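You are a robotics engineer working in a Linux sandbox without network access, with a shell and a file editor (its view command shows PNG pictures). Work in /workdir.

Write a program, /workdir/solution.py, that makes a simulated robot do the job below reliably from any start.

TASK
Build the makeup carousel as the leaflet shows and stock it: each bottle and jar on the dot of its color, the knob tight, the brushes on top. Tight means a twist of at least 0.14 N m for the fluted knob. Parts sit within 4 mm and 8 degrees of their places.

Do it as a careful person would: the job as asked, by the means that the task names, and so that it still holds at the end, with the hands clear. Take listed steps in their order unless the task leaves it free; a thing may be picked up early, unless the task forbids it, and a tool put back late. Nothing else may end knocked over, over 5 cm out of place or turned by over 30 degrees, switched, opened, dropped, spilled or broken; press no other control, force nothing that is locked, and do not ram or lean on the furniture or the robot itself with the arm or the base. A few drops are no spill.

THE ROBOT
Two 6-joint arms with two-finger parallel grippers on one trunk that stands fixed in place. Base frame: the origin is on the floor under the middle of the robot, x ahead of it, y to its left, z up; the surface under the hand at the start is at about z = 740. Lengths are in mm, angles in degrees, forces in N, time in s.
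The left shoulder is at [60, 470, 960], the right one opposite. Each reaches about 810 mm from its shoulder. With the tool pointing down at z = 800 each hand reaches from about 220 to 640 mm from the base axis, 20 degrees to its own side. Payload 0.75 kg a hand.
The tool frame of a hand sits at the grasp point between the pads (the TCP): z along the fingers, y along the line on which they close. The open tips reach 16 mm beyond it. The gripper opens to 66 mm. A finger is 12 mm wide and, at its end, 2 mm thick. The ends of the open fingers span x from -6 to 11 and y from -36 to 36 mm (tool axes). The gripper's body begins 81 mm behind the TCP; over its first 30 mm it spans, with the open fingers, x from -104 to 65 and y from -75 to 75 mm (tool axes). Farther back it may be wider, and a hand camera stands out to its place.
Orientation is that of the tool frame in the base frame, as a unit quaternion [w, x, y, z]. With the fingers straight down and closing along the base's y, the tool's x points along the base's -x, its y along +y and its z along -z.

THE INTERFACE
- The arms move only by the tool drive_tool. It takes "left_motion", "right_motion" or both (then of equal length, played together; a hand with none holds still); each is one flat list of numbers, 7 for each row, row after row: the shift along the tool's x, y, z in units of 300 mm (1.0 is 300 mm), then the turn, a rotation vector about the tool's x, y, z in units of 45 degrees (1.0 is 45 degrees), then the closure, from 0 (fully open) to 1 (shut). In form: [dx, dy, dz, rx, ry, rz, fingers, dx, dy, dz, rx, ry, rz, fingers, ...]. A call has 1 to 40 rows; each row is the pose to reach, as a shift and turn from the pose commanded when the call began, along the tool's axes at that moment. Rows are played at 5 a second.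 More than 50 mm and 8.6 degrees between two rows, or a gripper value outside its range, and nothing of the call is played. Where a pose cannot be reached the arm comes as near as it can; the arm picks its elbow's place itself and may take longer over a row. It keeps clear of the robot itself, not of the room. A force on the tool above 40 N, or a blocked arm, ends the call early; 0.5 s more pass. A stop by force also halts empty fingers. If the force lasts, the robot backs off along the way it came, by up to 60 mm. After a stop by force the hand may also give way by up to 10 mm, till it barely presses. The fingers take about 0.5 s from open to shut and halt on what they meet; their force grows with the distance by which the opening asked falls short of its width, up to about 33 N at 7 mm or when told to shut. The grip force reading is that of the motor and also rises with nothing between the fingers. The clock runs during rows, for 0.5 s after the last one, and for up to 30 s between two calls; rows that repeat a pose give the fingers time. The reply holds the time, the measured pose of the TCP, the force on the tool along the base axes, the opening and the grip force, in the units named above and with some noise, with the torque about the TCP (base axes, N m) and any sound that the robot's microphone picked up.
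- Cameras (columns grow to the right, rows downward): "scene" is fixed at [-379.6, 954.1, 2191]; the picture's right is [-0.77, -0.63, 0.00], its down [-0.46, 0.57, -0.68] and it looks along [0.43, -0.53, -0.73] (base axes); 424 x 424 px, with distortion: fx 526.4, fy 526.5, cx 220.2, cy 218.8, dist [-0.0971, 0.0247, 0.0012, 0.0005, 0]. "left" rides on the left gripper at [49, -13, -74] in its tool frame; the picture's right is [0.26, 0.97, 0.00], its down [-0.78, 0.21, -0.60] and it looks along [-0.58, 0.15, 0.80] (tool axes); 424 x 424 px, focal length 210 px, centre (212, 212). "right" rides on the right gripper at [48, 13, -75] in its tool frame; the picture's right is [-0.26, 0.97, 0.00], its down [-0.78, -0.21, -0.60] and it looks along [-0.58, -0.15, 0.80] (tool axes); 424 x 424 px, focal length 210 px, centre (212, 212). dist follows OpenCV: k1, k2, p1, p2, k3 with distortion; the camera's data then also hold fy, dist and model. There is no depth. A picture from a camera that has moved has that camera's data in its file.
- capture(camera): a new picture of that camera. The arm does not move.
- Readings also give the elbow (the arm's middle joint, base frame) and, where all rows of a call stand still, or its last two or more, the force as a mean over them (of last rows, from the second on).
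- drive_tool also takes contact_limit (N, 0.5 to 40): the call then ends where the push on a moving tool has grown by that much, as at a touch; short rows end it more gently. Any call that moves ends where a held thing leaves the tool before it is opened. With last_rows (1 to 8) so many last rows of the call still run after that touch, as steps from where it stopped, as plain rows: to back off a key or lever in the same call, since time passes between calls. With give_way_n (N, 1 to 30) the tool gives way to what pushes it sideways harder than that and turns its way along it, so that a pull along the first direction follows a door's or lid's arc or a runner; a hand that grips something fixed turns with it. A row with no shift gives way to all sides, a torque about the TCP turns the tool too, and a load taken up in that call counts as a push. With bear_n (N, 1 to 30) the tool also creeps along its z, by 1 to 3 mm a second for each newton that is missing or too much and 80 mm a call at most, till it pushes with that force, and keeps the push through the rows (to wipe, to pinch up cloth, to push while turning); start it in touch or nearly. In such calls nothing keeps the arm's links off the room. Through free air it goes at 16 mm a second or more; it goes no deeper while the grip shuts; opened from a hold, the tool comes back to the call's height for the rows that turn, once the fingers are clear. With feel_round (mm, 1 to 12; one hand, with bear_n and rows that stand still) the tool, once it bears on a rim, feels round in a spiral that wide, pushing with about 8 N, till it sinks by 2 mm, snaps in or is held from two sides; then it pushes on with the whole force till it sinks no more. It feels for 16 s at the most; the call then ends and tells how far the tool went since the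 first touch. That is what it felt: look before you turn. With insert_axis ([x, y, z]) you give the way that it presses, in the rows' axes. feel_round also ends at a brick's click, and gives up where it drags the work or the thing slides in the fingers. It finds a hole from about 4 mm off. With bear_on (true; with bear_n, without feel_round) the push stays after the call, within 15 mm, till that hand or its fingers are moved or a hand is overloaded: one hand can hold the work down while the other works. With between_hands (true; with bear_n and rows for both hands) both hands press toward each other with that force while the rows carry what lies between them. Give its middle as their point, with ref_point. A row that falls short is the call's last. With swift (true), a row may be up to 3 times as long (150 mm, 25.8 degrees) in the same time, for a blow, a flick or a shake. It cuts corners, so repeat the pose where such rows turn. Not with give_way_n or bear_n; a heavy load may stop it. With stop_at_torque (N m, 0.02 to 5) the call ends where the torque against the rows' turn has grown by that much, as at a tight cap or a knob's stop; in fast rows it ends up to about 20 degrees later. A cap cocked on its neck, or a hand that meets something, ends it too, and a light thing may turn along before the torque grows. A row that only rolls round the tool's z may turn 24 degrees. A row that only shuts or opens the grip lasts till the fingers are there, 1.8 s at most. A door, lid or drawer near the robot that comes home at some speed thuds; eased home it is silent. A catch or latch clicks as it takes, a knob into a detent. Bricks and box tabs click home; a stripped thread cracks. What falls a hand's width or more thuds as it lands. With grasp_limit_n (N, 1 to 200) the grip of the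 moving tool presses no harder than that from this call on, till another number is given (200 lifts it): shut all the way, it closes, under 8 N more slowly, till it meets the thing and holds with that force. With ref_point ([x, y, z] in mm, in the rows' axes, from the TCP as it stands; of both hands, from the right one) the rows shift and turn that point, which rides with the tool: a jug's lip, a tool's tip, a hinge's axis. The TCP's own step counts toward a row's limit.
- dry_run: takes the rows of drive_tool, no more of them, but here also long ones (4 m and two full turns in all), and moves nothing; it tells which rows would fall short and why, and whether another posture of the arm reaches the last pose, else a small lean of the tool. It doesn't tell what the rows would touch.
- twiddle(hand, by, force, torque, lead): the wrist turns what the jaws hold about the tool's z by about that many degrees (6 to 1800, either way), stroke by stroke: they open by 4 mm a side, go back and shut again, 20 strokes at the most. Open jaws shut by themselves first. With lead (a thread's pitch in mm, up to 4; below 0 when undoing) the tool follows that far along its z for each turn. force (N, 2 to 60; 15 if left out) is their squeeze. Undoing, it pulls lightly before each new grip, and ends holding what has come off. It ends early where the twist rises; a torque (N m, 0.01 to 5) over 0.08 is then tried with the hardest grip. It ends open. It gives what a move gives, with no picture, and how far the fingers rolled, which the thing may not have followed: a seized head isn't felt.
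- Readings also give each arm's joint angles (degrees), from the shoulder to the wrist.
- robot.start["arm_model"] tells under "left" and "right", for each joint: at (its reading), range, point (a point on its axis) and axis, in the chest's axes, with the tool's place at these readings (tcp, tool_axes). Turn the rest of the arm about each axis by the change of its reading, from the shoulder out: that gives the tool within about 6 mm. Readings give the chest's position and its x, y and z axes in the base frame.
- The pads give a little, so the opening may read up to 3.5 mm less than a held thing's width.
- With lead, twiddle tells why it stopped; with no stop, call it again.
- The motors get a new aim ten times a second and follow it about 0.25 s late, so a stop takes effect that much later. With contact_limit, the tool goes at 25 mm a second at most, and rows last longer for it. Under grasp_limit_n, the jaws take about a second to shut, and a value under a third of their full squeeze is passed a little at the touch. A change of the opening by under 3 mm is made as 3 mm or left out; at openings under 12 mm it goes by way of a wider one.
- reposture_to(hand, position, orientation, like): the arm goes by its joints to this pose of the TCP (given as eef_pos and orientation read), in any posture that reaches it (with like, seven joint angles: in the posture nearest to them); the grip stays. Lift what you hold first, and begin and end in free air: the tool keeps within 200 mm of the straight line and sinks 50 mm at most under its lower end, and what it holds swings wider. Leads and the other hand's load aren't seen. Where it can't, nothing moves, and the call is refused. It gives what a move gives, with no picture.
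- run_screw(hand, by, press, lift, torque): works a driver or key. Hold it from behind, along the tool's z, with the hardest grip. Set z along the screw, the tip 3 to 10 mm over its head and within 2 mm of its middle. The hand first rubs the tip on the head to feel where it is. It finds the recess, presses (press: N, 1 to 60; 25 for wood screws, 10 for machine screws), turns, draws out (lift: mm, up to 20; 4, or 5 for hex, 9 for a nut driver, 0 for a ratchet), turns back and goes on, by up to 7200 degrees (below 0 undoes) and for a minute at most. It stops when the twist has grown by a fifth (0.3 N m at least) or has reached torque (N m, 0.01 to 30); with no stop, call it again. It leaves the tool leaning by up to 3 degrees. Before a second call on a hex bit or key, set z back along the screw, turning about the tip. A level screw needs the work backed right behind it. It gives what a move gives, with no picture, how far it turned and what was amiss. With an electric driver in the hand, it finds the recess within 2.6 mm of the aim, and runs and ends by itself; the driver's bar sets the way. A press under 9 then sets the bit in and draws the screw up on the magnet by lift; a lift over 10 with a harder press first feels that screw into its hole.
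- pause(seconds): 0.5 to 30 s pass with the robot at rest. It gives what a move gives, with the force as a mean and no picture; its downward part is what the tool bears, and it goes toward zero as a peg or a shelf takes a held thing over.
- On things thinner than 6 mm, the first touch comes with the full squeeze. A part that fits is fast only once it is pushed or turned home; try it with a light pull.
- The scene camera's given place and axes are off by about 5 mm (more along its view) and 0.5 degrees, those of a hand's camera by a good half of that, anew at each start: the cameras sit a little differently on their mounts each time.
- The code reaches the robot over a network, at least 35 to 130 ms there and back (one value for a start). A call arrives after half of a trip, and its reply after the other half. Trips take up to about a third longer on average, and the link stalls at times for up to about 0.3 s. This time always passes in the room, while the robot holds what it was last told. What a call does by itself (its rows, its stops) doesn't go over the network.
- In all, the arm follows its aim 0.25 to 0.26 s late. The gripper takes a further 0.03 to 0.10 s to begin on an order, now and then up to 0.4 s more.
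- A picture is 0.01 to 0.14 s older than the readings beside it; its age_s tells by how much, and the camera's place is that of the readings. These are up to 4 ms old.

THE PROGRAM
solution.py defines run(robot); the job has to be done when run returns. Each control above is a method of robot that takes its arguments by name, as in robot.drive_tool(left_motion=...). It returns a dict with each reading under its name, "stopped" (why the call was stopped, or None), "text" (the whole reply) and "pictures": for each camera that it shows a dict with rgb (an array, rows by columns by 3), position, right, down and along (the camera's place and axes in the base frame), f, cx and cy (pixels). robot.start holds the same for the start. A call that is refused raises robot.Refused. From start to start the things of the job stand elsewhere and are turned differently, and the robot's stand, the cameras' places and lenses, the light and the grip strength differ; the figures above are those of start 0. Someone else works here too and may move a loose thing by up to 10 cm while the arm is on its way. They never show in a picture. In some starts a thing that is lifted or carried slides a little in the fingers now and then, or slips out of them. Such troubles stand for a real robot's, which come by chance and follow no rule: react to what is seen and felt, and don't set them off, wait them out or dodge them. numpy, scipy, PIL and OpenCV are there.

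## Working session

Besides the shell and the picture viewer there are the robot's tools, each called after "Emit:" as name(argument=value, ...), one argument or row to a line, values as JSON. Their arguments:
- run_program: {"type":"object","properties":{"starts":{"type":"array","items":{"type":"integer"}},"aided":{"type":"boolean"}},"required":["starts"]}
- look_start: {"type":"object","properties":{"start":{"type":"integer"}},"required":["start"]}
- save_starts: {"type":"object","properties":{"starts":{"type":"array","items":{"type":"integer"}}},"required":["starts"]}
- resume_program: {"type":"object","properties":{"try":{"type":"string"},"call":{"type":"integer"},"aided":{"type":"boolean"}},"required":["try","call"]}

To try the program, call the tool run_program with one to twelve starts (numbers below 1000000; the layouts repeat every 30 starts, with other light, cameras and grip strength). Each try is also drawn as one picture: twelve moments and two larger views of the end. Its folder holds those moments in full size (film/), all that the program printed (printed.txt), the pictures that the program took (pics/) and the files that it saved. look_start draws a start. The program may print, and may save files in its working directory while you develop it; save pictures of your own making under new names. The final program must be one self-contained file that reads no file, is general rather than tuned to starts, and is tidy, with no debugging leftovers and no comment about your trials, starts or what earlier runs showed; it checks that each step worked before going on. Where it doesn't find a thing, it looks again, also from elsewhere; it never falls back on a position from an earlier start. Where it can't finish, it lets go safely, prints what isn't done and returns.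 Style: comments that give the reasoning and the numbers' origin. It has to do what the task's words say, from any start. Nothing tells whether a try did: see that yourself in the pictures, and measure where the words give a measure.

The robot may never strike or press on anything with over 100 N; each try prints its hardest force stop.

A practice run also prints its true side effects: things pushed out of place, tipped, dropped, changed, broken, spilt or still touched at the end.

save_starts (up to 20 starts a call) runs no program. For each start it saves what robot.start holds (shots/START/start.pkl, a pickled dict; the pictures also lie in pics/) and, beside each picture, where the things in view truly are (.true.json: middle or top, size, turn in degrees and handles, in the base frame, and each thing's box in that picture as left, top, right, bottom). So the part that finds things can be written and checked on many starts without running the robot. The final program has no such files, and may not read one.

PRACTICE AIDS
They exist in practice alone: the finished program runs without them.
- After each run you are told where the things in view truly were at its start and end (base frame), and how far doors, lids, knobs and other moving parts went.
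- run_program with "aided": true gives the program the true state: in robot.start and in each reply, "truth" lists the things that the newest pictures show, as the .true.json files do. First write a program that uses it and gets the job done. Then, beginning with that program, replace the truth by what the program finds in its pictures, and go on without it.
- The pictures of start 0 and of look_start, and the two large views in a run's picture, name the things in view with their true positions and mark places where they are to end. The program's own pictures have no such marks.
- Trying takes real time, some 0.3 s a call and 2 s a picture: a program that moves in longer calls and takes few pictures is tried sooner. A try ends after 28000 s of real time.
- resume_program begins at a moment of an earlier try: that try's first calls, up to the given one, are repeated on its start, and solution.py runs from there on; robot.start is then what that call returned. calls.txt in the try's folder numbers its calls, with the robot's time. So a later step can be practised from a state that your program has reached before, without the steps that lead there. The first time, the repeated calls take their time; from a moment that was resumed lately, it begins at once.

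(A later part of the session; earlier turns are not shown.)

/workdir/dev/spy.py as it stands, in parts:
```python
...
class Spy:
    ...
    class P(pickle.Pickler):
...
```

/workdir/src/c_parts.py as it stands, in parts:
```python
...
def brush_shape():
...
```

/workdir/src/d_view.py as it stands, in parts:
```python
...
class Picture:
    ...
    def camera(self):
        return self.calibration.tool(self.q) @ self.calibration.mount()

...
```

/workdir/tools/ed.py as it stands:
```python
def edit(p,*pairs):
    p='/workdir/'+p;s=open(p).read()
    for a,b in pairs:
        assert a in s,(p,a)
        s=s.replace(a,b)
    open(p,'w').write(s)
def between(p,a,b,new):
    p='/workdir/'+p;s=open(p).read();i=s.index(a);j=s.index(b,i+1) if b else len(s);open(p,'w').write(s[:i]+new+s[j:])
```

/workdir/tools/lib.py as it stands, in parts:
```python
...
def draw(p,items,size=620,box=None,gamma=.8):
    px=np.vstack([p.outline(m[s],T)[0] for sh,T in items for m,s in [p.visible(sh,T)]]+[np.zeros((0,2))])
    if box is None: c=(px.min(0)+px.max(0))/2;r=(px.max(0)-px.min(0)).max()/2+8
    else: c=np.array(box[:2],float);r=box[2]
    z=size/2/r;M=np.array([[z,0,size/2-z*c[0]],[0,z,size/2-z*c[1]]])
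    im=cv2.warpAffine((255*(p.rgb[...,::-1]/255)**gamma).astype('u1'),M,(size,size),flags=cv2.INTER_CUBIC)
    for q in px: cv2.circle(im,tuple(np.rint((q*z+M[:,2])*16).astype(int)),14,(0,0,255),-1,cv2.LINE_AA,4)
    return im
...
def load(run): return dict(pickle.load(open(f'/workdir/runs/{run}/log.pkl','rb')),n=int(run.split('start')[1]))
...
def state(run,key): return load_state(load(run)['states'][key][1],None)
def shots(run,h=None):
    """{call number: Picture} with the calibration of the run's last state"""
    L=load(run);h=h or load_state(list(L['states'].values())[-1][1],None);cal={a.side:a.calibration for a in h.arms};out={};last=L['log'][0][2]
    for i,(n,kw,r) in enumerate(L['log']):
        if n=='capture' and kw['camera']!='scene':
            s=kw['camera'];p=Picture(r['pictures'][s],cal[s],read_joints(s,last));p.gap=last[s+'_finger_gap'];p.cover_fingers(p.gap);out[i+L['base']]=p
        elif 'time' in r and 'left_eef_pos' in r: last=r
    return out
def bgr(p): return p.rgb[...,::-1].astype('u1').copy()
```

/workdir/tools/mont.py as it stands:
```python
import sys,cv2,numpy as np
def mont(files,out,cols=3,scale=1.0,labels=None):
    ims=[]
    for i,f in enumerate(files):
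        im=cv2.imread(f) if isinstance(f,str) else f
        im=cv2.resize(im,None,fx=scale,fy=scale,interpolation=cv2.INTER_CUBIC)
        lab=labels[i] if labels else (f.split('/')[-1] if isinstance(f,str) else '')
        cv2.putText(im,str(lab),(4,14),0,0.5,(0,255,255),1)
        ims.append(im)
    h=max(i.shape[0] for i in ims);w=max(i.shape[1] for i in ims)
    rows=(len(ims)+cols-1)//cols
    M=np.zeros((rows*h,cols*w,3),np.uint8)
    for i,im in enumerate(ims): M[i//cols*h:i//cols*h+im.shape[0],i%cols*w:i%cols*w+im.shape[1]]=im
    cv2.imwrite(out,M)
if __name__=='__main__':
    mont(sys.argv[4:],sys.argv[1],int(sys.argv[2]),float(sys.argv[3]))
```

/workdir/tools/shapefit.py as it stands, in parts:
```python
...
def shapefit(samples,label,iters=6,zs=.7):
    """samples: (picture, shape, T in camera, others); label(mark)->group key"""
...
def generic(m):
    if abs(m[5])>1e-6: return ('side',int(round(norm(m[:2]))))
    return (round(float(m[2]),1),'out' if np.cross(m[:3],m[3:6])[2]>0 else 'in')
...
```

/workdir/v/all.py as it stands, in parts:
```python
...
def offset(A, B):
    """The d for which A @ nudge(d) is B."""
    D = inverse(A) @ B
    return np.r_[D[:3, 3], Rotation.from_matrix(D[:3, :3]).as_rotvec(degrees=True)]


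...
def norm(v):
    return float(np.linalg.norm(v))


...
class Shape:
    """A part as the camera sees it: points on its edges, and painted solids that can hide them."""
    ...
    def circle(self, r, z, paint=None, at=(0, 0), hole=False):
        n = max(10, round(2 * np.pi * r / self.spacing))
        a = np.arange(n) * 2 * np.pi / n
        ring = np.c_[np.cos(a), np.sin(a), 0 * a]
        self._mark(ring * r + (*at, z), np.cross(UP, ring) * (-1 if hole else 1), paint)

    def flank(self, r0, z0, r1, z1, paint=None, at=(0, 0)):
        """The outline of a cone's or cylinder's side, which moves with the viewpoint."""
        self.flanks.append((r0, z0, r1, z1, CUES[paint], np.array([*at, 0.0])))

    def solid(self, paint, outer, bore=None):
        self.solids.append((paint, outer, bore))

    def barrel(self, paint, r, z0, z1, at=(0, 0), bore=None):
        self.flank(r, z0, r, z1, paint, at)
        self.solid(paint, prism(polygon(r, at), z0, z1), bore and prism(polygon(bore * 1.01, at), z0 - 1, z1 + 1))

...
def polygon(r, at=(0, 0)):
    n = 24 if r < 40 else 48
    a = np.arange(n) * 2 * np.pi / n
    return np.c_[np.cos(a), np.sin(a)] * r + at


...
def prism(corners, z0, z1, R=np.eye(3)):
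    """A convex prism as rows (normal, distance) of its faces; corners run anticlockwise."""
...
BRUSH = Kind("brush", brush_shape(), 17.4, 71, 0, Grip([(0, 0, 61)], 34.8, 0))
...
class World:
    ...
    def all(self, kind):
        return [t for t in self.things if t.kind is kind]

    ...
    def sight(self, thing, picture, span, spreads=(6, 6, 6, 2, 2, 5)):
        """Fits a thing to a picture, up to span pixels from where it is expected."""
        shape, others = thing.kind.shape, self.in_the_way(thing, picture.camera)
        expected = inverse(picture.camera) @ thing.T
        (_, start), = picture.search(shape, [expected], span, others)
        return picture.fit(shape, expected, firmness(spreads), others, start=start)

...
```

Emit:
run_program(
  starts=[3],
  aided=true,
)

```text
start 3: the program ran to its end; ended at 1363 s after 693 calls; force stops 0; side effects: none; picture: runs/025_start3/film.png
truly, at the start (base frame, mm): carousel foot middle [396.0, 32.0, 766.0], turned -87.0 degrees; glide ring middle [212.0, -146.0, 746.0], turned -68.0 degrees; big turntable middle [439.0, 253.0, 759.0], turned -1.0 degrees; nail lacquer middle [423.0, -485.0, 777.0], turned 162.0 degrees; nail lacquer middle [385.0, -288.0, 777.0], turned -174.0 degrees; balm jar middle [352.0, -118.0, 760.0], turned 167.0 degrees; balm jar middle [247.0, -40.0, 760.0], turned 152.0 degrees; foundation bottle middle [428.0, -92.0, 781.0], turned 103.0 degrees; foundation bottle middle [388.0, -197.0, 781.0], turned -57.0 degrees; perfume bottle middle [516.0, -491.0, 779.0], turned 14.0 degrees; grooved column middle [209.0, 247.0, 801.0], turned -108.0 degrees; divider middle [582.0, -317.0, 794.0], turned -32.0 degrees; divider middle [567.0, -340.0,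 794.0], turned 148.0 degrees; divider middle [552.0, -364.0, 794.0], turned -32.0 degrees; divider middle [537.0, -388.0, 794.0], turned 148.0 degrees; top deck middle [565.0, -159.0, 750.0], turned 67.0 degrees
truly, at the end (base frame, mm): big turntable middle [345.0, -46.0, 785.0], turned -111.0 degrees; nail lacquer middle [264.0, -55.0, 808.0], turned 128.0 degrees; nail lacquer middle [286.0, -101.0, 808.0], turned 115.0 degrees; balm jar middle [354.0, -126.0, 791.0], turned 82.0 degrees; balm jar middle [400.0, -106.0, 791.0], turned -18.0 degrees; foundation bottle middle [426.0, -36.0, 812.0], turned -21.0 degrees; foundation bottle middle [405.0, 9.0, 812.0], turned -110.0 degrees; perfume bottle middle [312.0, 24.0, 810.0], turned 69.0 degrees; divider middle [367.0, 12.0, 821.0], turned 70.0 degrees; divider middle [289.0, -25.0, 821.0], turned 159.0 degrees; divider middle [402.0, -67.0, 821.0], turned -20.0 degrees; divider middle [324.0, -104.0, 821.0], turned -111.0 degrees; top deck middle [346.0, -46.0, 883.0], turned 65.0 degrees; kabuki brush middle [329.0, 0.0, 914.0], turned 79.0 degrees; kabuki brush middle [391.0, -29.0, 914.0], turned 112.0 degrees; kabuki brush middle [362.0, -92.0, 914.0], turned -27.0 degrees
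 -0.4  -0.48 -0.02] 0.77 0.47
MARK brush1 612 1871
612 plan brush left 0.3 20
618 spot brush [-0.32  0.07 -0.    0.01] 0.85 0.62
620 spot brush [-0.3   0.19 -0.01  0.02] 0.8 0.59
625 grip 33.1 [ 0.64 -0.76 -0.21 -0.03 -0.37  0.23]
629 held [-0.02 -0.12 -0.04 -0.14 -0.06  0.46] 0.57 0.48
629 slid? [ 0.34 -0.74 -6.9  -0.12  0.48  1.54] 0.71 0.46
631 held [-0.05 -0.05  0.01 -0.06  0.05  0.16] 0.74 0.46
631 spot deck [1.5  0.76 0.09 0.08] 0.72 0.27
636 held [-0.11 -0.02  0.03 -0.27 -1.97  0.92] 0.54 0.46
636 slid? [ 0.29  0.64  3.41 -0.55 -4.45 -0.57] 0.72 0.47
636 spot deck [-0.13 -0.03  0.1  -2.04] 0.78 0.27
636 peck [-1.84  3.4   4.13  4.47  0.68  2.67] [0.5, -1.7, 3.0]
637 lowered -2 [-1.06  1.73  1.72  0.52  0.05 -0.25] [-7.4, 13.5, -2.5]
639 lowered -3 [-2.23  2.65  0.19  0.63  0.53 -0.05] [-4.4, 6.4, 3.5]
642 spot deck [-0.47  0.08  0.11  0.53] 0.84 0.26
642 after [-0.75 -0.15 -2.37  0.4  -0.46  0.01] 0.57 0.42
MARK brush2 642 1964
642 plan brush left 0.3 20
646 spot brush [-0.32 -0.75 -0.01  0.  ] 0.84 0.6
648 spot brush [-0.18  0.2  -0.01  0.02] 0.82 0.59
653 grip 33.3 [-0.28 -0.99  0.46  0.55 -0.19 -0.08]
657 held [-0.37  0.04 -0.09 -0.28 -0.84  0.92] 0.64 0.49
657 slid? [ 2.86  0.45 -3.15 -0.19 -4.14 -0.46] 0.65 0.54
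657 spot deck [0.24 1.61 0.28 0.14] 0.72 0.48
663 held [ 0.46  0.06  0.02 -0.15 -1.5   0.49] 0.71 0.5
663 slid? [-0.11  0.45  4.47 -0.22 -0.15 -0.31] 0.72 0.5
663 spot deck [0.04 0.01 0.26 0.09] 0.7 0.46
663 peck [ 1.01  1.98  5.77  1.79  0.06 -0.84] [-2.8, 4.5, 0.4]
664 lowered -2 [ 1.38  1.76 -0.65  0.41 -0.01 -0.02] [-6.1, 12.4, -2.6]
667 spot deck [0.03 0.05 0.22 0.17] 0.73 0.5
667 after [ 0.56  0.13 -2.04 -0.01  0.48 -0.03] 0.48 0.43
MARK brush3 667 2017
667 plan brush left 0.1 10
671 spot brush [-0.47 -0.52 -0.01  0.  ] 0.95 0.57
673 spot brush [ 0.18  0.28 -0.03 -0.  ] 0.85 0.55
677 grip 33.5 [ 0.49 -0.27  0.36  0.09  0.08 -0.06]
681 held [-0.03 -0.27 -0.06  0.29 -0.07 -0.45] 0.63 0.47
681 slid? [ 7.76 -0.34 -1.59  0.51 -7.85 -0.5 ] 0.68 0.47
681 spot deck [ 1.33 -0.08  0.01 -0.67] 0.71 0.37
687 held [-0.11 -0.06  0.04 -0.09 -0.23  0.15] 0.57 0.47
687 slid? [ 3.4   0.6  12.52 -0.41 -5.55 -0.02] 0.7 0.51
687 spot deck [-1.01 -0.82  0.09  0.37] 0.71 0.44
687 peck [ 1.84  3.19 -5.8   4.66 -2.14 -0.58] [0.0, -0.5, 3.6]
688 lowered -2 [-2.46  0.27 -1.26 -0.06  0.45 -0.34] [-8.0, 13.3, -3.5]
691 spot deck [ 0.56  0.36  0.15 -1.54] 0.73 0.5
691 after [ 0.07 -0.36 -4.31  0.49 -0.1   0.  ] 0.4 0.31
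MARK brush4 691 2077
MARK end1 693 2081
```

```bash
cd /workdir; grep MARK runs/025_start3/printed.txt | tr '\n' ';'; echo; sed -n '/MARK deck1/,/MARK brush1/p' runs/025_start3/printed.txt | cut -c1-700; grep -E "trying|slid|DROP" runs/025_start3/printed.txt | head -20
```

```text
MARK survey1 49 93;MARK foot1 128 240;MARK glide ring1 156 287;MARK turntable1 186 339;MARK yellow jar1 209 380;MARK teal jar1 234 424;MARK purple lacquer1 259 467;MARK red lacquer1 287 509;MARK perfume1 311 555;MARK tan foundation1 342 615;MARK brown foundation1 366 654;MARK column1 390 715;MARK divider1 423 796;MARK divider2 451 896;MARK divider3 479 987;MARK divider4 507 1074;MARK deck1 534 1139;MARK on1 568 1311;MARK brush1 612 1871;MARK brush2 642 1964;MARK brush3 667 2017;MARK brush4 691 2077;MARK end1 693 2081;
MARK deck1 534 1139
534 plan knob right 0.1 0
539 spot knob [-0.07  0.33  0.01 -0.  ] 0.92 0.5
541 spot knob [-0.2  -0.24  0.05  0.01] 0.97 0.52
545 grip 28.4 [-0.44 -0.61  0.52  0.14 -0.24  0.23]
555 brace 2.9 30.0
558 held [ 0.1   0.33 -0.03  0.07 -0.09 -0.08] 0.9 0.4
558 spot deck [-2.15 -1.67  0.28 -0.21] 0.69 0.47
in hand [  0.53  -0.3  -36.44   0.08   0.08  15.08]
562  peck [-0.41 -0.32 14.09 -0.22  0.1  -0.04] [-0.07  0.41  7.13 -0.17 -0.08 -0.35] ([2.8, 3.9, 10.0], [-0.21, 0.2, -0.02])
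567  peck [ 0.73 -1.66 14.56 -0.68  0.09 -0.29] [-0.36 -0.68  7.55 -0.07 -0.1  -0.09] ([9.1, 14.3, 1.7], [-0.41, 0.14, 0.03])
MARK on1 568 1311
569 [ -0.46   0.26 -15.73   1.22   0.81  83.87] 65.5 ([-2.4, -2.7, 0.2], [-0.1, -0.04, 0.05]) [-77.64  33.23  95.    38.08  38.97  98.9 ] None ['fingers rolled: 284.0', 'strokes: 5']
571 [ -1.44   1.84 -16.07   2.15   0.09 118.22] 24.1 ([3.9, 4.6, 0.2], [-0.18, 0.18, 0.05]) [-77.64  33.26  95.01  38.15  38.9   98.99] the arm has no room for the strokes ['fingers rolled: 12.0', 'strokes: 3', 'stopped: the arm has no room for the strokes']
after [ 0.52 -0.64  0.43  0.47 -0.01  0.02] 0.4818181818181818
580 plan brush right 0.5 28
587 spot brush [-0.64  0.05  0.    0.01] 0.81 0.63
589 spot brush [ 0.29 -0.55  0.01 -0.01] 0.64 0.6
595 grip 33.3 [ 0.13 -0.17 -0.28 -0.47 -0.94  0.42]
599 held [ 0.05 -0.04 -0.06  0.15 -0.2  -0.74] 0.46 0.5
599 slid? [ 3.55  0.23 -8.27  0.22 -3.61 -0.9 ] 0.79 0.47
601 held [ 0.06  0.06 -0.01  0.05 -0.1  -0.08] 0.73 0.47
601 spot deck [-0.4  -0.55 -0.03 -1.8 ] 0.69 0.24
606 held [-0.41 -0.08  0.04  0.03 -1.44 -0.28] 0.64 0.46
606 slid? [-1.99 -0.16  1.65  0.38 -1.01 -0.08] 0.67 0.47
606 spot deck [-0.42 -0.08  0.02  1.31] 0.63 0.26
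606 peck [-0.61  1.64  6.88  1.5   0.62 -1.1 ] [0.5, 2.5, 3.8]
607 lowered -2 [-1.64  1.3   1.55  0.02  0.43 -0.23] [4.9, 7.7, 0.6]
609 lowered -3 [-2.84  1.54  0.88  0.3   0.66  0.11] [3.6, 5.4, 12.3]
612 spot deck [ 0.41  0.1  -0.01  1.15] 0.8 0.22
612 after [-0.25  0.9  -1.93 -0.4  -0.48 -0.02] 0.77 0.47
MARK brush1 612 1871
522 slid? [-0.24 -0.11 -1.17 -0.21  0.88  0.21] 0.72 0.44
599 slid? [ 3.55  0.23 -8.27  0.22 -3.61 -0.9 ] 0.79 0.47
606 slid? [-1.99 -0.16  1.65  0.38 -1.01 -0.08] 0.67 0.47
629 slid? [ 0.34 -0.74 -6.9  -0.12  0.48  1.54] 0.71 0.46
636 slid? [ 0.29  0.64  3.41 -0.55 -4.45 -0.57] 0.72 0.47
657 slid? [ 2.86  0.45 -3.15 -0.19 -4.14 -0.46] 0.65 0.54
663 slid? [-0.11  0.45  4.47 -0.22 -0.15 -0.31] 0.72 0.5
681 slid? [ 7.76 -0.34 -1.59  0.51 -7.85 -0.5 ] 0.68 0.47
687 slid? [ 3.4   0.6  12.52 -0.41 -5.55 -0.02] 0.7 0.51
```

View /workdir/runs/025_start3/film.png

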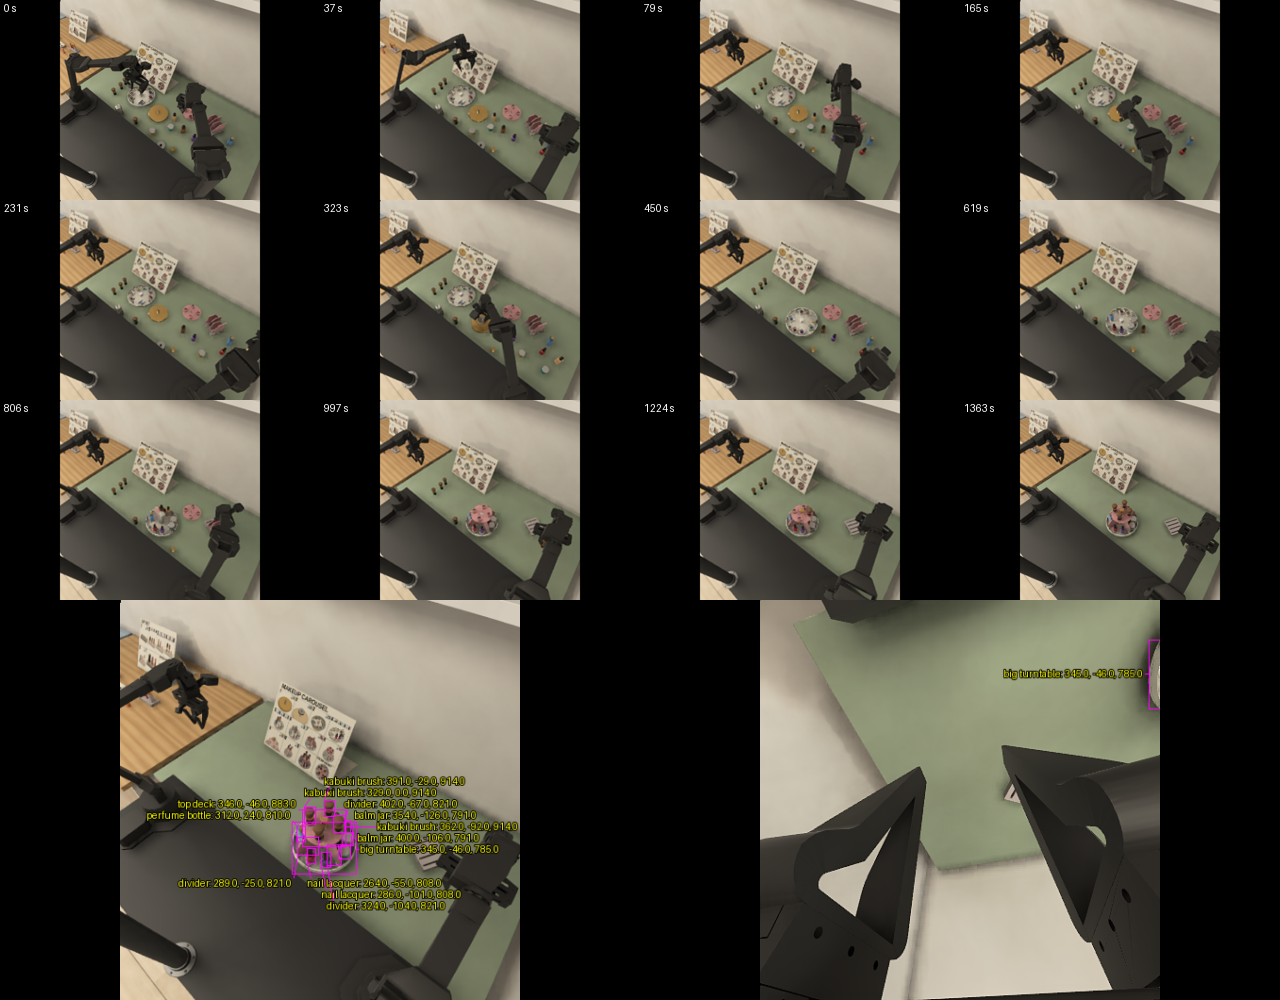

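```bash
cd /workdir/tools; cat > t9.py <<'E'
from lib import *
R='025_start3';P=shots(R);L=load(R)
for i in range(555,581):
    n,kw,r=L['log'][i]
    if n!='capture': print(i,n,r['time'],r['right_finger_gap'],r['right_eef_pos'],r['right_joint angles'],r['right_force'],r['right_torque'],r['left_torque'],r['stopped'])
print(L['log'][569][2]['text']);print(L['log'][571][2]['text'])
K=[k for k in P if 556<k<580];print(K)
mont([bgr(P[k]) for k in K]+[bgr(P[599]),bgr(P[687]),bgr(P[691])],'../v/a.png',4,1,K+[599,687,691])
E
python3 t9.py
```

```text
555 drive_tool 1017.6 28.4 [299.0, -468.3, 1084.4] [-2.0, -23.7, 0.0, 108.9, 2.9, 93.1, 0.5] [2.7, 0.3, -1.0] [-0.07, -0.08, 0.0] [0.04, -0.08, 0.05] None
556 drive_tool 1022.3 28.4 [402.9, -235.7, 1034.7] [33.2, 10.7, 0.0, 81.1, 2.3, 87.9, -59.4] [-8.7, -4.4, -3.6] [-0.07, 0.23, -0.02] [0.01, 0.03, 0.1] None
557 drive_tool 1025.9 28.4 [342.4, -41.2, 950.0] [56.0, 33.6, 0.0, 61.6, 1.6, 85.0, -99.7] [-6.0, -8.9, -1.1] [-0.19, 0.07, 0.0] [-0.04, -0.04, 0.08] None
559 drive_tool 1027.7 28.4 [339.8, -42.5, 931.5] [55.8, 33.2, 0.0, 65.9, 2.5, 80.8, -99.9] [8.8, 14.8, -0.3] [-0.22, 0.04, 0.01] [-0.04, -0.04, 0.05] None
560 drive_tool 1028.7 28.4 [342.2, -44.7, 931.4] [55.6, 33.2, 0.0, 65.9, 2.3, 80.8, -99.8] [-2.3, -3.7, 0.1] [0.03, -0.07, 0.07] [-0.06, -0.01, 0.08] None
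561 drive_tool 1029.6 28.4 [342.7, -45.0, 931.6] [55.5, 33.2, 0.0, 65.9, 2.2, 80.8, -99.7] [3.5, 4.1, -2.9] [0.01, 0.08, 0.0] [-0.05, -0.03, 0.06] None
562 drive_tool 1031.2 28.4 [343.1, -44.3, 924.6] [55.6, 33.5, 0.0, 66.7, 2.1, 79.6, -99.3] [2.8, 3.9, 10.0] [-0.21, 0.2, -0.02] [-0.02, 0.02, 0.14] None
563 drive_tool 1032.5 28.4 [342.9, -44.0, 931.4] [55.6, 33.5, 0.0, 65.5, 2.2, 81.1, -99.4] [0.6, 1.0, -5.6] [0.14, -0.21, 0.02] [0.03, -0.02, 0.16] None
564 drive_tool 1033.5 28.4 [343.6, -45.3, 931.1] [55.4, 33.5, 0.0, 65.5, 2.1, 81.2, -99.3] [-4.3, -7.1, -2.0] [0.21, -0.03, -0.02] [-0.01, -0.01, 0.15] None
565 drive_tool 1034.5 28.4 [343.9, -45.5, 931.3] [55.4, 33.4, 0.0, 65.5, 2.0, 81.3, -99.5] [3.8, 5.9, -5.2] [0.21, -0.04, -0.02] [-0.05, 0.02, 0.14] None
566 drive_tool 1035.4 28.4 [343.7, -46.1, 932.0] [55.4, 33.4, 0.0, 65.5, 2.0, 81.5, -99.5] [1.3, 2.5, -5.7] [0.23, -0.05, -0.05] [-0.04, 0.01, 0.09] None
567 drive_tool 1037.2 28.6 [342.6, -45.4, 925.0] [55.5, 33.1, 0.0, 67.2, 2.1, 79.3, -99.6] [9.1, 14.3, 1.7] [-0.41, 0.14, 0.03] [0.03, -0.06, 0.14] None
569 twiddle 1097.5 65.5 [343.6, -45.6, 902.0] [54.9, 34.4, 0.0, 69.7, 3.6, 75.8, 175.4] [-2.4, -2.7, 0.2] [-0.1, -0.04, 0.05] [0.02, 0.04, 0.16] None
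571 twiddle 1134.3 24.1 [343.3, -44.6, 901.7] [54.8, 34.3, 0.0, 69.9, 4.2, 75.3, 140.8] [3.9, 4.6, 0.2] [-0.18, 0.18, 0.05] [0.03, 0.04, 0.19] the arm has no room for the strokes
573 reposture_to 1135.7 23.8 [343.4, -44.4, 901.5] [54.8, 34.3, 0.0, 70.0, 4.2, 75.1, 141.0] [-1.8, -2.9, 7.3] [-0.02, 0.02, 0.03] [0.08, 0.02, 0.14] None
574 drive_tool 1136.8 38.9 [343.0, -44.7, 898.3] [54.8, 34.6, 0.0, 70.0, 4.2, 75.1, 141.0] [1.0, 0.4, 2.6] [0.01, -0.01, 0.0] [0.04, 0.05, 0.13] None
575 drive_tool 1138.8 38.9 [342.4, -46.4, 927.8] [54.8, 33.8, 0.0, 65.7, 4.0, 81.5, 141.2] [1.3, 1.6, -5.9] [0.22, -0.08, -0.01] [0.06, 0.05, 0.14] None
577 drive_tool 1143.6 38.9 [389.8, -322.4, 1066.4] [22.6, 0.3, 0.0, 88.6, 2.7, 91.2, 61.0] [9.2, 3.3, 3.8] [0.06, -0.2, -0.05] [0.01, 0.11, 0.1] None
578 drive_tool 1147.2 38.9 [296.6, -466.3, 1082.5] [-0.9, -23.5, 0.0, 109.1, 2.1, 93.7, 1.9] [7.3, 0.6, 4.3] [0.05, -0.19, 0.0] [0.03, 0.0, 0.15] None
579 drive_tool 1148.3 38.9 [296.4, -466.4, 1082.4] [-0.9, -23.5, 0.0, 109.1, 2.1, 93.7, 1.9] [5.8, 0.5, 3.6] [0.04, -0.22, -0.02] [0.17, -0.01, 0.17] None
580 drive_tool 1151.5 38.9 [296.4, -467.3, 1082.3] [-1.1, -23.6, 0.0, 109.2, 2.1, 93.7, 1.7] [4.7, 1.0, 1.3] [0.03, -0.17, -0.06] [-0.21, -0.04, -0.17] None
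time: 1097.5
left_eef_pos: [245.0, -12.3, 818.8]
left_orientation: [0.061, 0.946, -0.201, 0.247]
left_force: [-2.3, 1.6, 2.7]
left_mean force: [-1.2, 1.6, 3.1]
left_torque: [0.02, 0.04, 0.16]
left_finger_gap: 2.9
left_grip_force: 32.8
left_joint angles: [77.6, 33.2, 0.0, 95.0, -38.1, 39.0, -98.9]
left_elbow: [105.9, 261.1, 1178.3]
right_eef_pos: [343.6, -45.6, 902.0]
right_orientation: [-0.028, 0.872, 0.488, -0.012]
right_force: [-2.4, -2.7, 0.2]
right_mean force: [-1.85, -2.54, 0.55]
right_torque: [-0.1, -0.04, 0.05]
right_finger_gap: 65.5
right_grip_force: 0.1
right_joint angles: [54.9, 34.4, 0.0, 69.7, 3.6, 75.8, 175.4]
right_elbow: [186.0, -290.9, 1174.0]
chest position: [0.1, 0.2, 959.9]
chest axes: [[1.0, 0.0, 0.0001], [0.0, 1.0, 0.0], [-0.0001, 0.0, 1.0]]
fingers rolled: 284.0
strokes: 5
time: 1134.3
left_eef_pos: [245.0, -12.4, 818.7]
left_orientation: [0.061, 0.946, -0.202, 0.247]
left_force: [-0.6, 2.1, 2.6]
left_torque: [0.03, 0.04, 0.19]
left_finger_gap: 2.9
left_grip_force: 32.8
left_joint angles: [77.6, 33.3, 0.0, 95.0, -38.2, 38.9, -99.0]
left_elbow: [105.9, 261.1, 1178.3]
right_eef_pos: [343.3, -44.6, 901.7]
right_orientation: [-0.035, 0.689, 0.724, 0.0]
right_force: [3.9, 4.6, 0.2]
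right_torque: [-0.18, 0.18, 0.05]
right_finger_gap: 24.1
right_grip_force: 12.5
right_joint angles: [54.8, 34.3, 0.0, 69.9, 4.2, 75.3, 140.8]
right_elbow: [185.9, -292.0, 1173.9]
chest position: [0.1, 0.2, 959.9]
chest axes: [[1.0, 0.0, 0.0], [0.0, 1.0, 0.0], [0.0, 0.0, 1.0]]
fingers rolled: 12.0
strokes: 3
stopped: the arm has no room for the strokes
[558, 568, 570, 572, 576]
```

View /workdir/v/a.png

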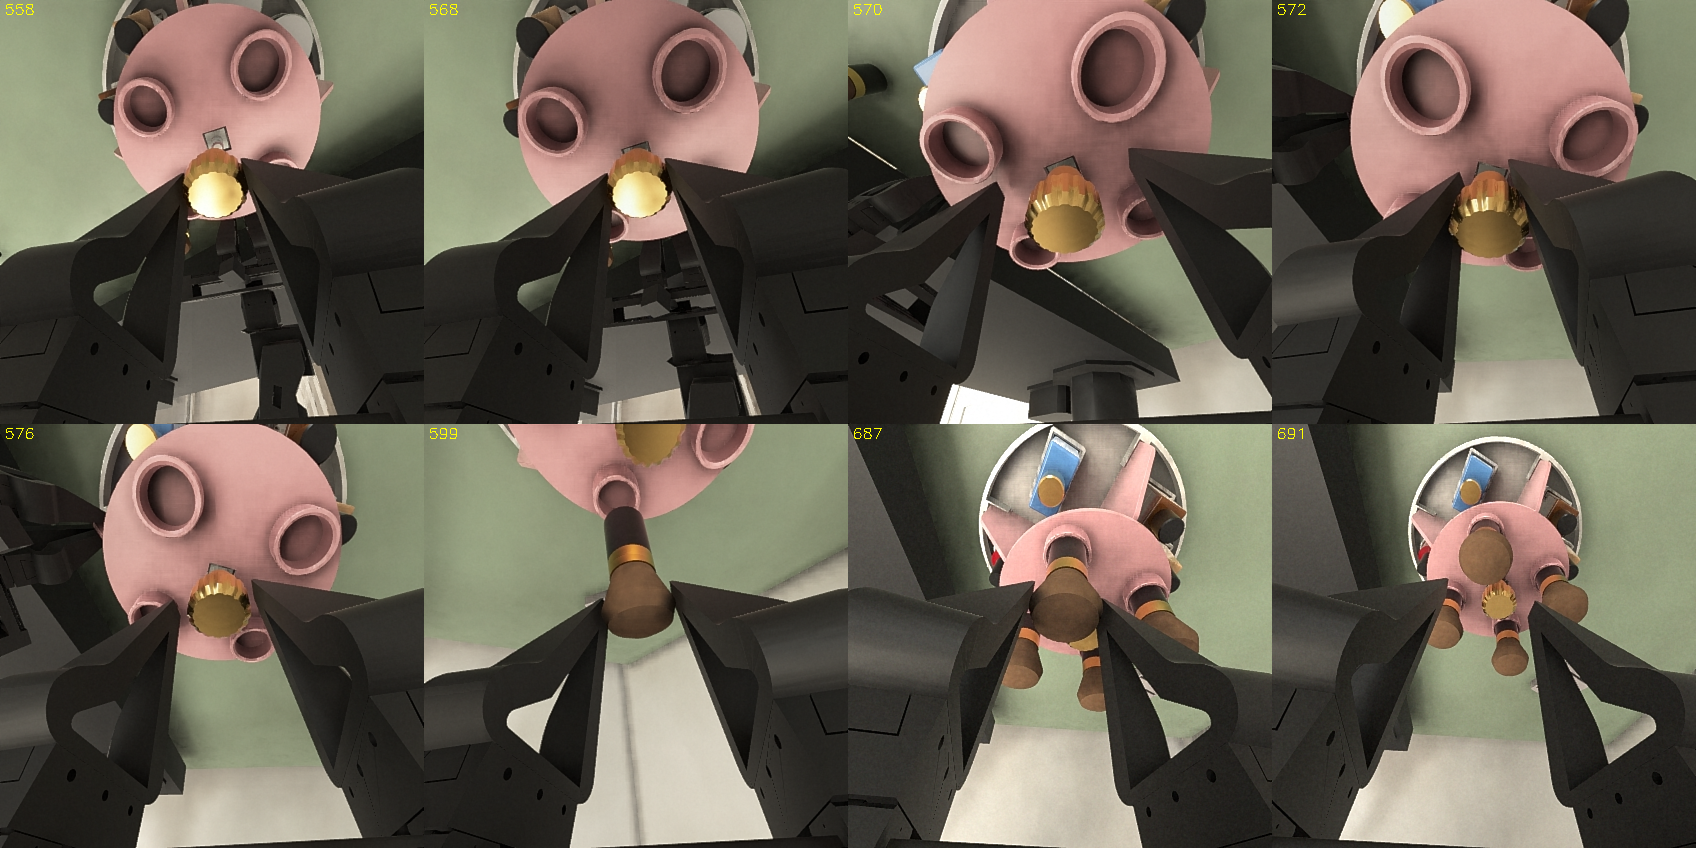

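```bash
cd /workdir/tools; cat shapefit.py; cat > t9.py <<'E'
from lib import *
R='025_start3';P=shots(R);L=load(R)
for i in (539,541,558,568,570,572,576,691):
    print(i,[t['name'][:9] for t in L['log'][i][2].get('truth')],[t for t in L['log'][i][2].get('truth') if 'knob' in t['name']])
print([t for t in L['log'][691][2]['truth'] if 'brush' in t['name']][:1])
h=state(R,'deck1');w=h.world;ims=[]
for k in (589,620,648,673):
    p=P[k];b=min(w.all(BRUSH),key=lambda t:norm(t.spot-p.camera[:2,3]));f=w.sight(b,p,5,(6,6,.15,.1,.1,4));ims.append(draw(p,[(BRUSH.shape,f.T)],420))
h=state(R,'end1');w=h.world
for k in (612,691):
    p=P[k];b=min(w.all(BRUSH),key=lambda t:norm(t.spot-p.camera[:2,3]));f=w.sight(b,p,3,(2,2,.15,.5,.5,4));ims.append(draw(p,[(BRUSH.shape,f.T)],420))
for k in (599,687): ims.append(draw(P[k],[],420,(212,150,85)))
mont(ims,'../v/a.png',4)
E
python3 t9.py
```

```text
from lib import *
def groups(marks):
    """labels for runs of marks: horizontal edges by height and cue, flanks by direction"""
    lab=[];k=-1;prev=None
    for m in marks:
        hor=abs(m[5])<1e-6
        key=(round(m[2],1) if hor else 'side',tuple(m[6:]))
        lab.append(key)
    return lab
def shapefit(samples,label,iters=6,zs=.7):
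    """samples: (picture, shape, T in camera, others); label(mark)->group key"""
    keys={};Ts=[s[2] for s in samples];par={}
    for it in range(iters):
        reach=(3,3,2,2,1.5,1.5)[min(it,5)];rows=[]
        for n,(p,shape,T0,others) in enumerate(samples):
            T=Ts[n];marks,seen=p.visible(shape,T,others);marks=marks[seen].copy()
            if len(marks)<12: continue
            lab=[label(m) for m in marks];g=np.array([keys.setdefault(l,len(keys)) for l in lab])
            hor=np.abs(marks[:,5])<1e-6
            nrm=np.where(hor[:,None],np.cross(marks[:,3:6],UP),unit(marks[:,:3]*(1,1,0)))
            d=np.array([par.get(k,np.zeros(2)) for k in g]);marks[:,:3]+=d[:,:1]*UP*hor[:,None]+d[:,1:]*nrm
            px,normals,_=p.outline(marks,T);gaps,st=p.nearest_edges(px,normals,marks[:,6:],reach)
            pts=carry(T,marks[:,:3]);pull=np.c_[normals,-(normals*pts[:,:2]).sum(1)/pts[:,2]]*p.focal/pts[:,2:]@T[:3,:3]
            J=np.c_[pull,np.radians(np.cross(marks[:,:3],pull))];w=np.minimum(st/15,1)/(1+(gaps*3/reach)**2)/.64
            rows.append((n,g,J,pull[:,2]*hor,(pull*nrm).sum(1),gaps,w,st))
        G=len(keys);N=2*G+6*len(samples);H=np.eye(N)*1e-6;b=np.zeros(N);cnt=np.zeros(G);ok=np.zeros(G)
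        for k in range(G): H[2*k,2*k]+=1/9;H[2*k+1,2*k+1]+=1/9;b[2*k:2*k+2]-=par.get(k,np.zeros(2))/9
        for n,g,J,jz,jn,gaps,w,st in rows:
            A=np.zeros((len(g),N));A[np.arange(len(g)),2*g]=jz;A[np.arange(len(g)),2*g+1]=jn;i=slice(2*G+6*n,2*G+6*n+6);A[:,i]=J
            H+=A.T@(A*w[:,None]);b+=A.T@(w*gaps);P=firmness((3,3,zs,.15,.15,3));H[i,i]+=P;b[i]+=P@offset(Ts[n],samples[n][2])
            np.add.at(cnt,g,1);np.add.at(ok,g,(st>0)&(np.abs(gaps)<.9))
        x=np.linalg.solve(H,b);C=np.sqrt(np.diag(np.linalg.inv(H)))
        for k in range(G): par[k]=par.get(k,np.zeros(2))+x[2*k:2*k+2]
        Ts=[T@nudge(x[2*G+6*n:2*G+6*n+6]) for n,T in enumerate(Ts)]
    for l,k in sorted(keys.items(),key=lambda a:str(a[0])):
        if cnt[k]>20: print('  ',l,'dz %.2f±%.2f dn %.2f±%.2f n %d ok %.2f'%(par[k][0],C[2*k],par[k][1],C[2*k+1],cnt[k],ok[k]/cnt[k]))
    print('   mean pose dz',np.mean([offset(s[2],T)[2] for s,T in zip(samples,Ts)]).round(2))
    return Ts
def generic(m):
    if abs(m[5])>1e-6: return ('side',int(round(norm(m[:2]))))
    return (round(float(m[2]),1),'out' if np.cross(m[:3],m[3:6])[2]>0 else 'in')
def marked(run):
    L=load(run);P=shots(run)
    for key,(n,b) in L['states'].items():
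        if n in P: yield key,load_state(b,None),P[n]
539 ['carousel ', 'glide rin', 'big turnt', 'nail lacq', 'nail lacq', 'balm jar', 'balm jar', 'foundatio', 'foundatio', 'perfume b', 'grooved c', 'divider', 'divider', 'divider', 'divider', 'top deck'] []
541 ['carousel ', 'glide rin', 'big turnt', 'nail lacq', 'nail lacq', 'balm jar', 'balm jar', 'foundatio', 'foundatio', 'perfume b', 'grooved c', 'divider', 'divider', 'divider', 'divider', 'top deck'] []
558 ['carousel ', 'glide rin', 'big turnt', 'nail lacq', 'nail lacq', 'balm jar', 'balm jar', 'foundatio', 'foundatio', 'perfume b', 'grooved c', 'divider', 'divider', 'divider', 'divider', 'top deck'] []
568 ['carousel ', 'glide rin', 'big turnt', 'nail lacq', 'nail lacq', 'balm jar', 'balm jar', 'foundatio', 'foundatio', 'perfume b', 'grooved c', 'divider', 'divider', 'divider', 'divider', 'top deck'] []
570 ['carousel ', 'glide rin', 'big turnt', 'nail lacq', 'nail lacq', 'balm jar', 'balm jar', 'foundatio', 'foundatio', 'perfume b', 'grooved c', 'divider', 'divider', 'divider', 'divider', 'top deck'] []
572 ['carousel ', 'glide rin', 'big turnt', 'nail lacq', 'nail lacq', 'balm jar', 'balm jar', 'foundatio', 'foundatio', 'perfume b', 'grooved c', 'divider', 'divider', 'divider', 'divider', 'top deck'] []
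576 ['carousel ', 'glide rin', 'big turnt', 'nail lacq', 'nail lacq', 'balm jar', 'balm jar', 'foundatio', 'foundatio', 'perfume b', 'grooved c', 'divider', 'divider', 'divider', 'divider', 'top deck'] []
691 ['carousel ', 'glide rin', 'big turnt', 'nail lacq', 'nail lacq', 'balm jar', 'balm jar', 'foundatio', 'foundatio', 'perfume b', 'grooved c', 'divider', 'divider', 'divider', 'divider', 'top deck'] []
[]
```

View /workdir/v/a.png

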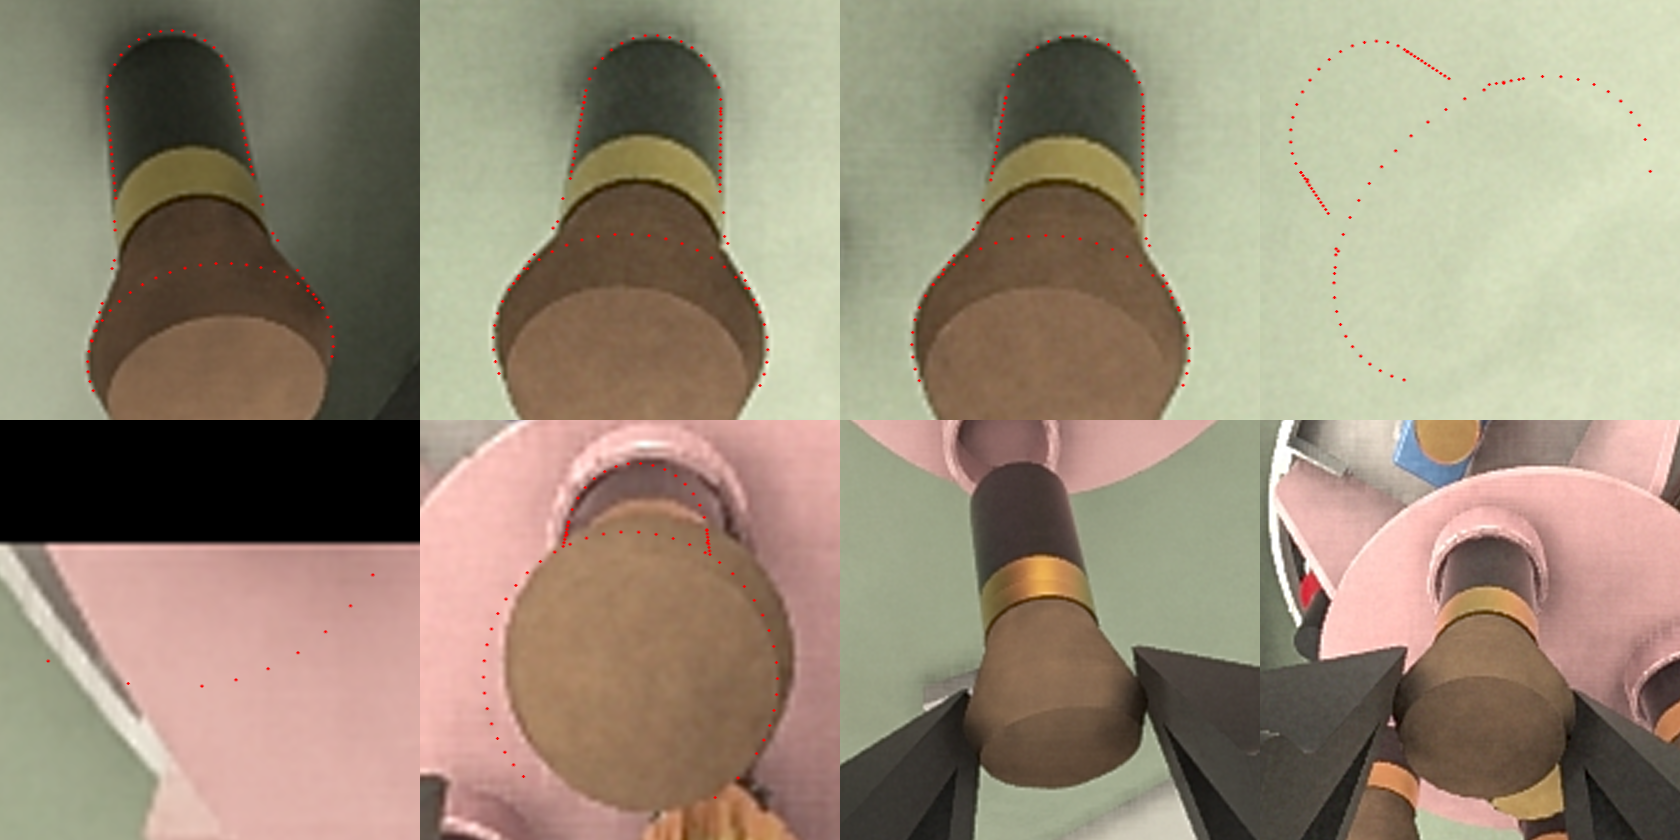

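```bash
cd /workdir; cat > /tmp/e.py <<'E'
import sys;sys.path.insert(0,'tools')
from ed import *
between('src/c_parts.py','def brush_shape','# A finger','''def brush_shape():
    s = Shape()
    s.barrel("black", 11.3, 0, 30)
    s.circle(11.3, 0, "black")
    s.barrel(None, 11.85, 30, 40)   # the ferrule mirrors whatever is near
    s.circle(11.85, 30)
    s.circle(11.85, 40)
    head = ((11.2, 40), (16.2, 56), (17.0, 62), (14.5, 70))
    for low, high in zip(head, head[1:]):
        s.flank(*low, *high, "bristle")
    s.circle(*head[-1])
    for r, z0, z1 in ((11.2, 40, 48), (13.7, 48, 56), (16.2, 56, 64), (14.5, 64, 70)):
        s.solid("bristle", prism(polygon(r), z0, z1))
    return s


''')
E
python3 /tmp/e.py; cd tools; cat > t9.py <<'E'
from shapefit import *
R='025_start3';P=shots(R);S=[]
h=state(R,'deck1');w=h.world;ims=[]
for k in (587,589,618,620,646,648,671,673):
    p=P[k];b=min(w.all(BRUSH),key=lambda t:norm(t.spot-(p.camera@[0,-55,150,1])[:2]));f=w.sight(b,p,5,(6,6,.15,.1,.1,4));print(k,f.match,offset(b.T,p.camera@f.T));S.append((p,BRUSH.shape,f.T,()))
    ims.append(draw(p,[(BRUSH.shape,f.T)],420))
shapefit(S,lambda m:('side',int(m[2]//5*5)) if abs(m[5])>1e-6 else generic(m))
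mont(ims,'../v/a.png',4)
E
python3 t9.py
```

```text
587 0.7828571428571428 [-0.75  0.27 -0.01  0.01  0.    0.01]
589 0.6046511627906976 [-0.65  0.18  0.01 -0.03 -0.01 -0.11]
618 0.8070175438596491 [-0.32  0.24 -0.02  0.02  0.01  0.  ]
620 0.7440476190476191 [-0.7   0.63 -0.01 -0.02  0.01 -0.02]
646 0.7678571428571429 [-0.25 -0.47 -0.02  0.02  0.02 -0.01]
648 0.7514792899408284 [-0.43 -0.2  -0.   -0.03  0.04 -0.01]
671 0.7785234899328859 [-0.43 -0.42 -0.01  0.05 -0.   -0.02]
673 0.6625 [-0.23  0.07 -0.03  0.    0.02 -0.07]
   ('side', 0) dz 0.00±3.00 dn 0.13±0.11 n 48 ok 1.00
   ('side', 10) dz 0.00±3.00 dn 0.22±0.11 n 48 ok 1.00
   ('side', 15) dz 0.00±3.00 dn 0.37±0.11 n 48 ok 0.98
   ('side', 20) dz 0.00±3.00 dn 0.55±0.12 n 31 ok 1.00
   ('side', 30) dz 0.00±3.00 dn -0.26±0.17 n 28 ok 0.79
   ('side', 35) dz 0.00±3.00 dn -0.29±0.13 n 28 ok 0.96
   ('side', 40) dz 0.00±3.00 dn 0.46±0.22 n 32 ok 0.62
   ('side', 45) dz 0.00±3.00 dn -0.35±0.21 n 48 ok 0.71
   ('side', 5) dz 0.00±3.00 dn 0.13±0.13 n 32 ok 1.00
   ('side', 50) dz 0.00±3.00 dn -0.64±0.20 n 32 ok 0.97
   ('side', 55) dz 0.00±3.00 dn 0.11±0.15 n 48 ok 0.77
   ('side', 60) dz 0.00±3.00 dn 0.28±0.11 n 32 ok 1.00
   ('side', 65) dz 0.00±3.00 dn 0.02±0.11 n 48 ok 1.00
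   (0.0, 'out') dz 1.72±0.65 dn 0.31±0.11 n 154 ok 1.00
   (30.0, 'out') dz 1.08±0.53 dn -0.03±0.11 n 159 ok 0.89
   (40.0, 'out') dz 1.69±0.52 dn 0.13±0.13 n 128 ok 1.00
   (70.0, 'out') dz -1.49±0.36 dn 0.40±0.06 n 376 ok 0.97
   mean pose dz -0.02
```

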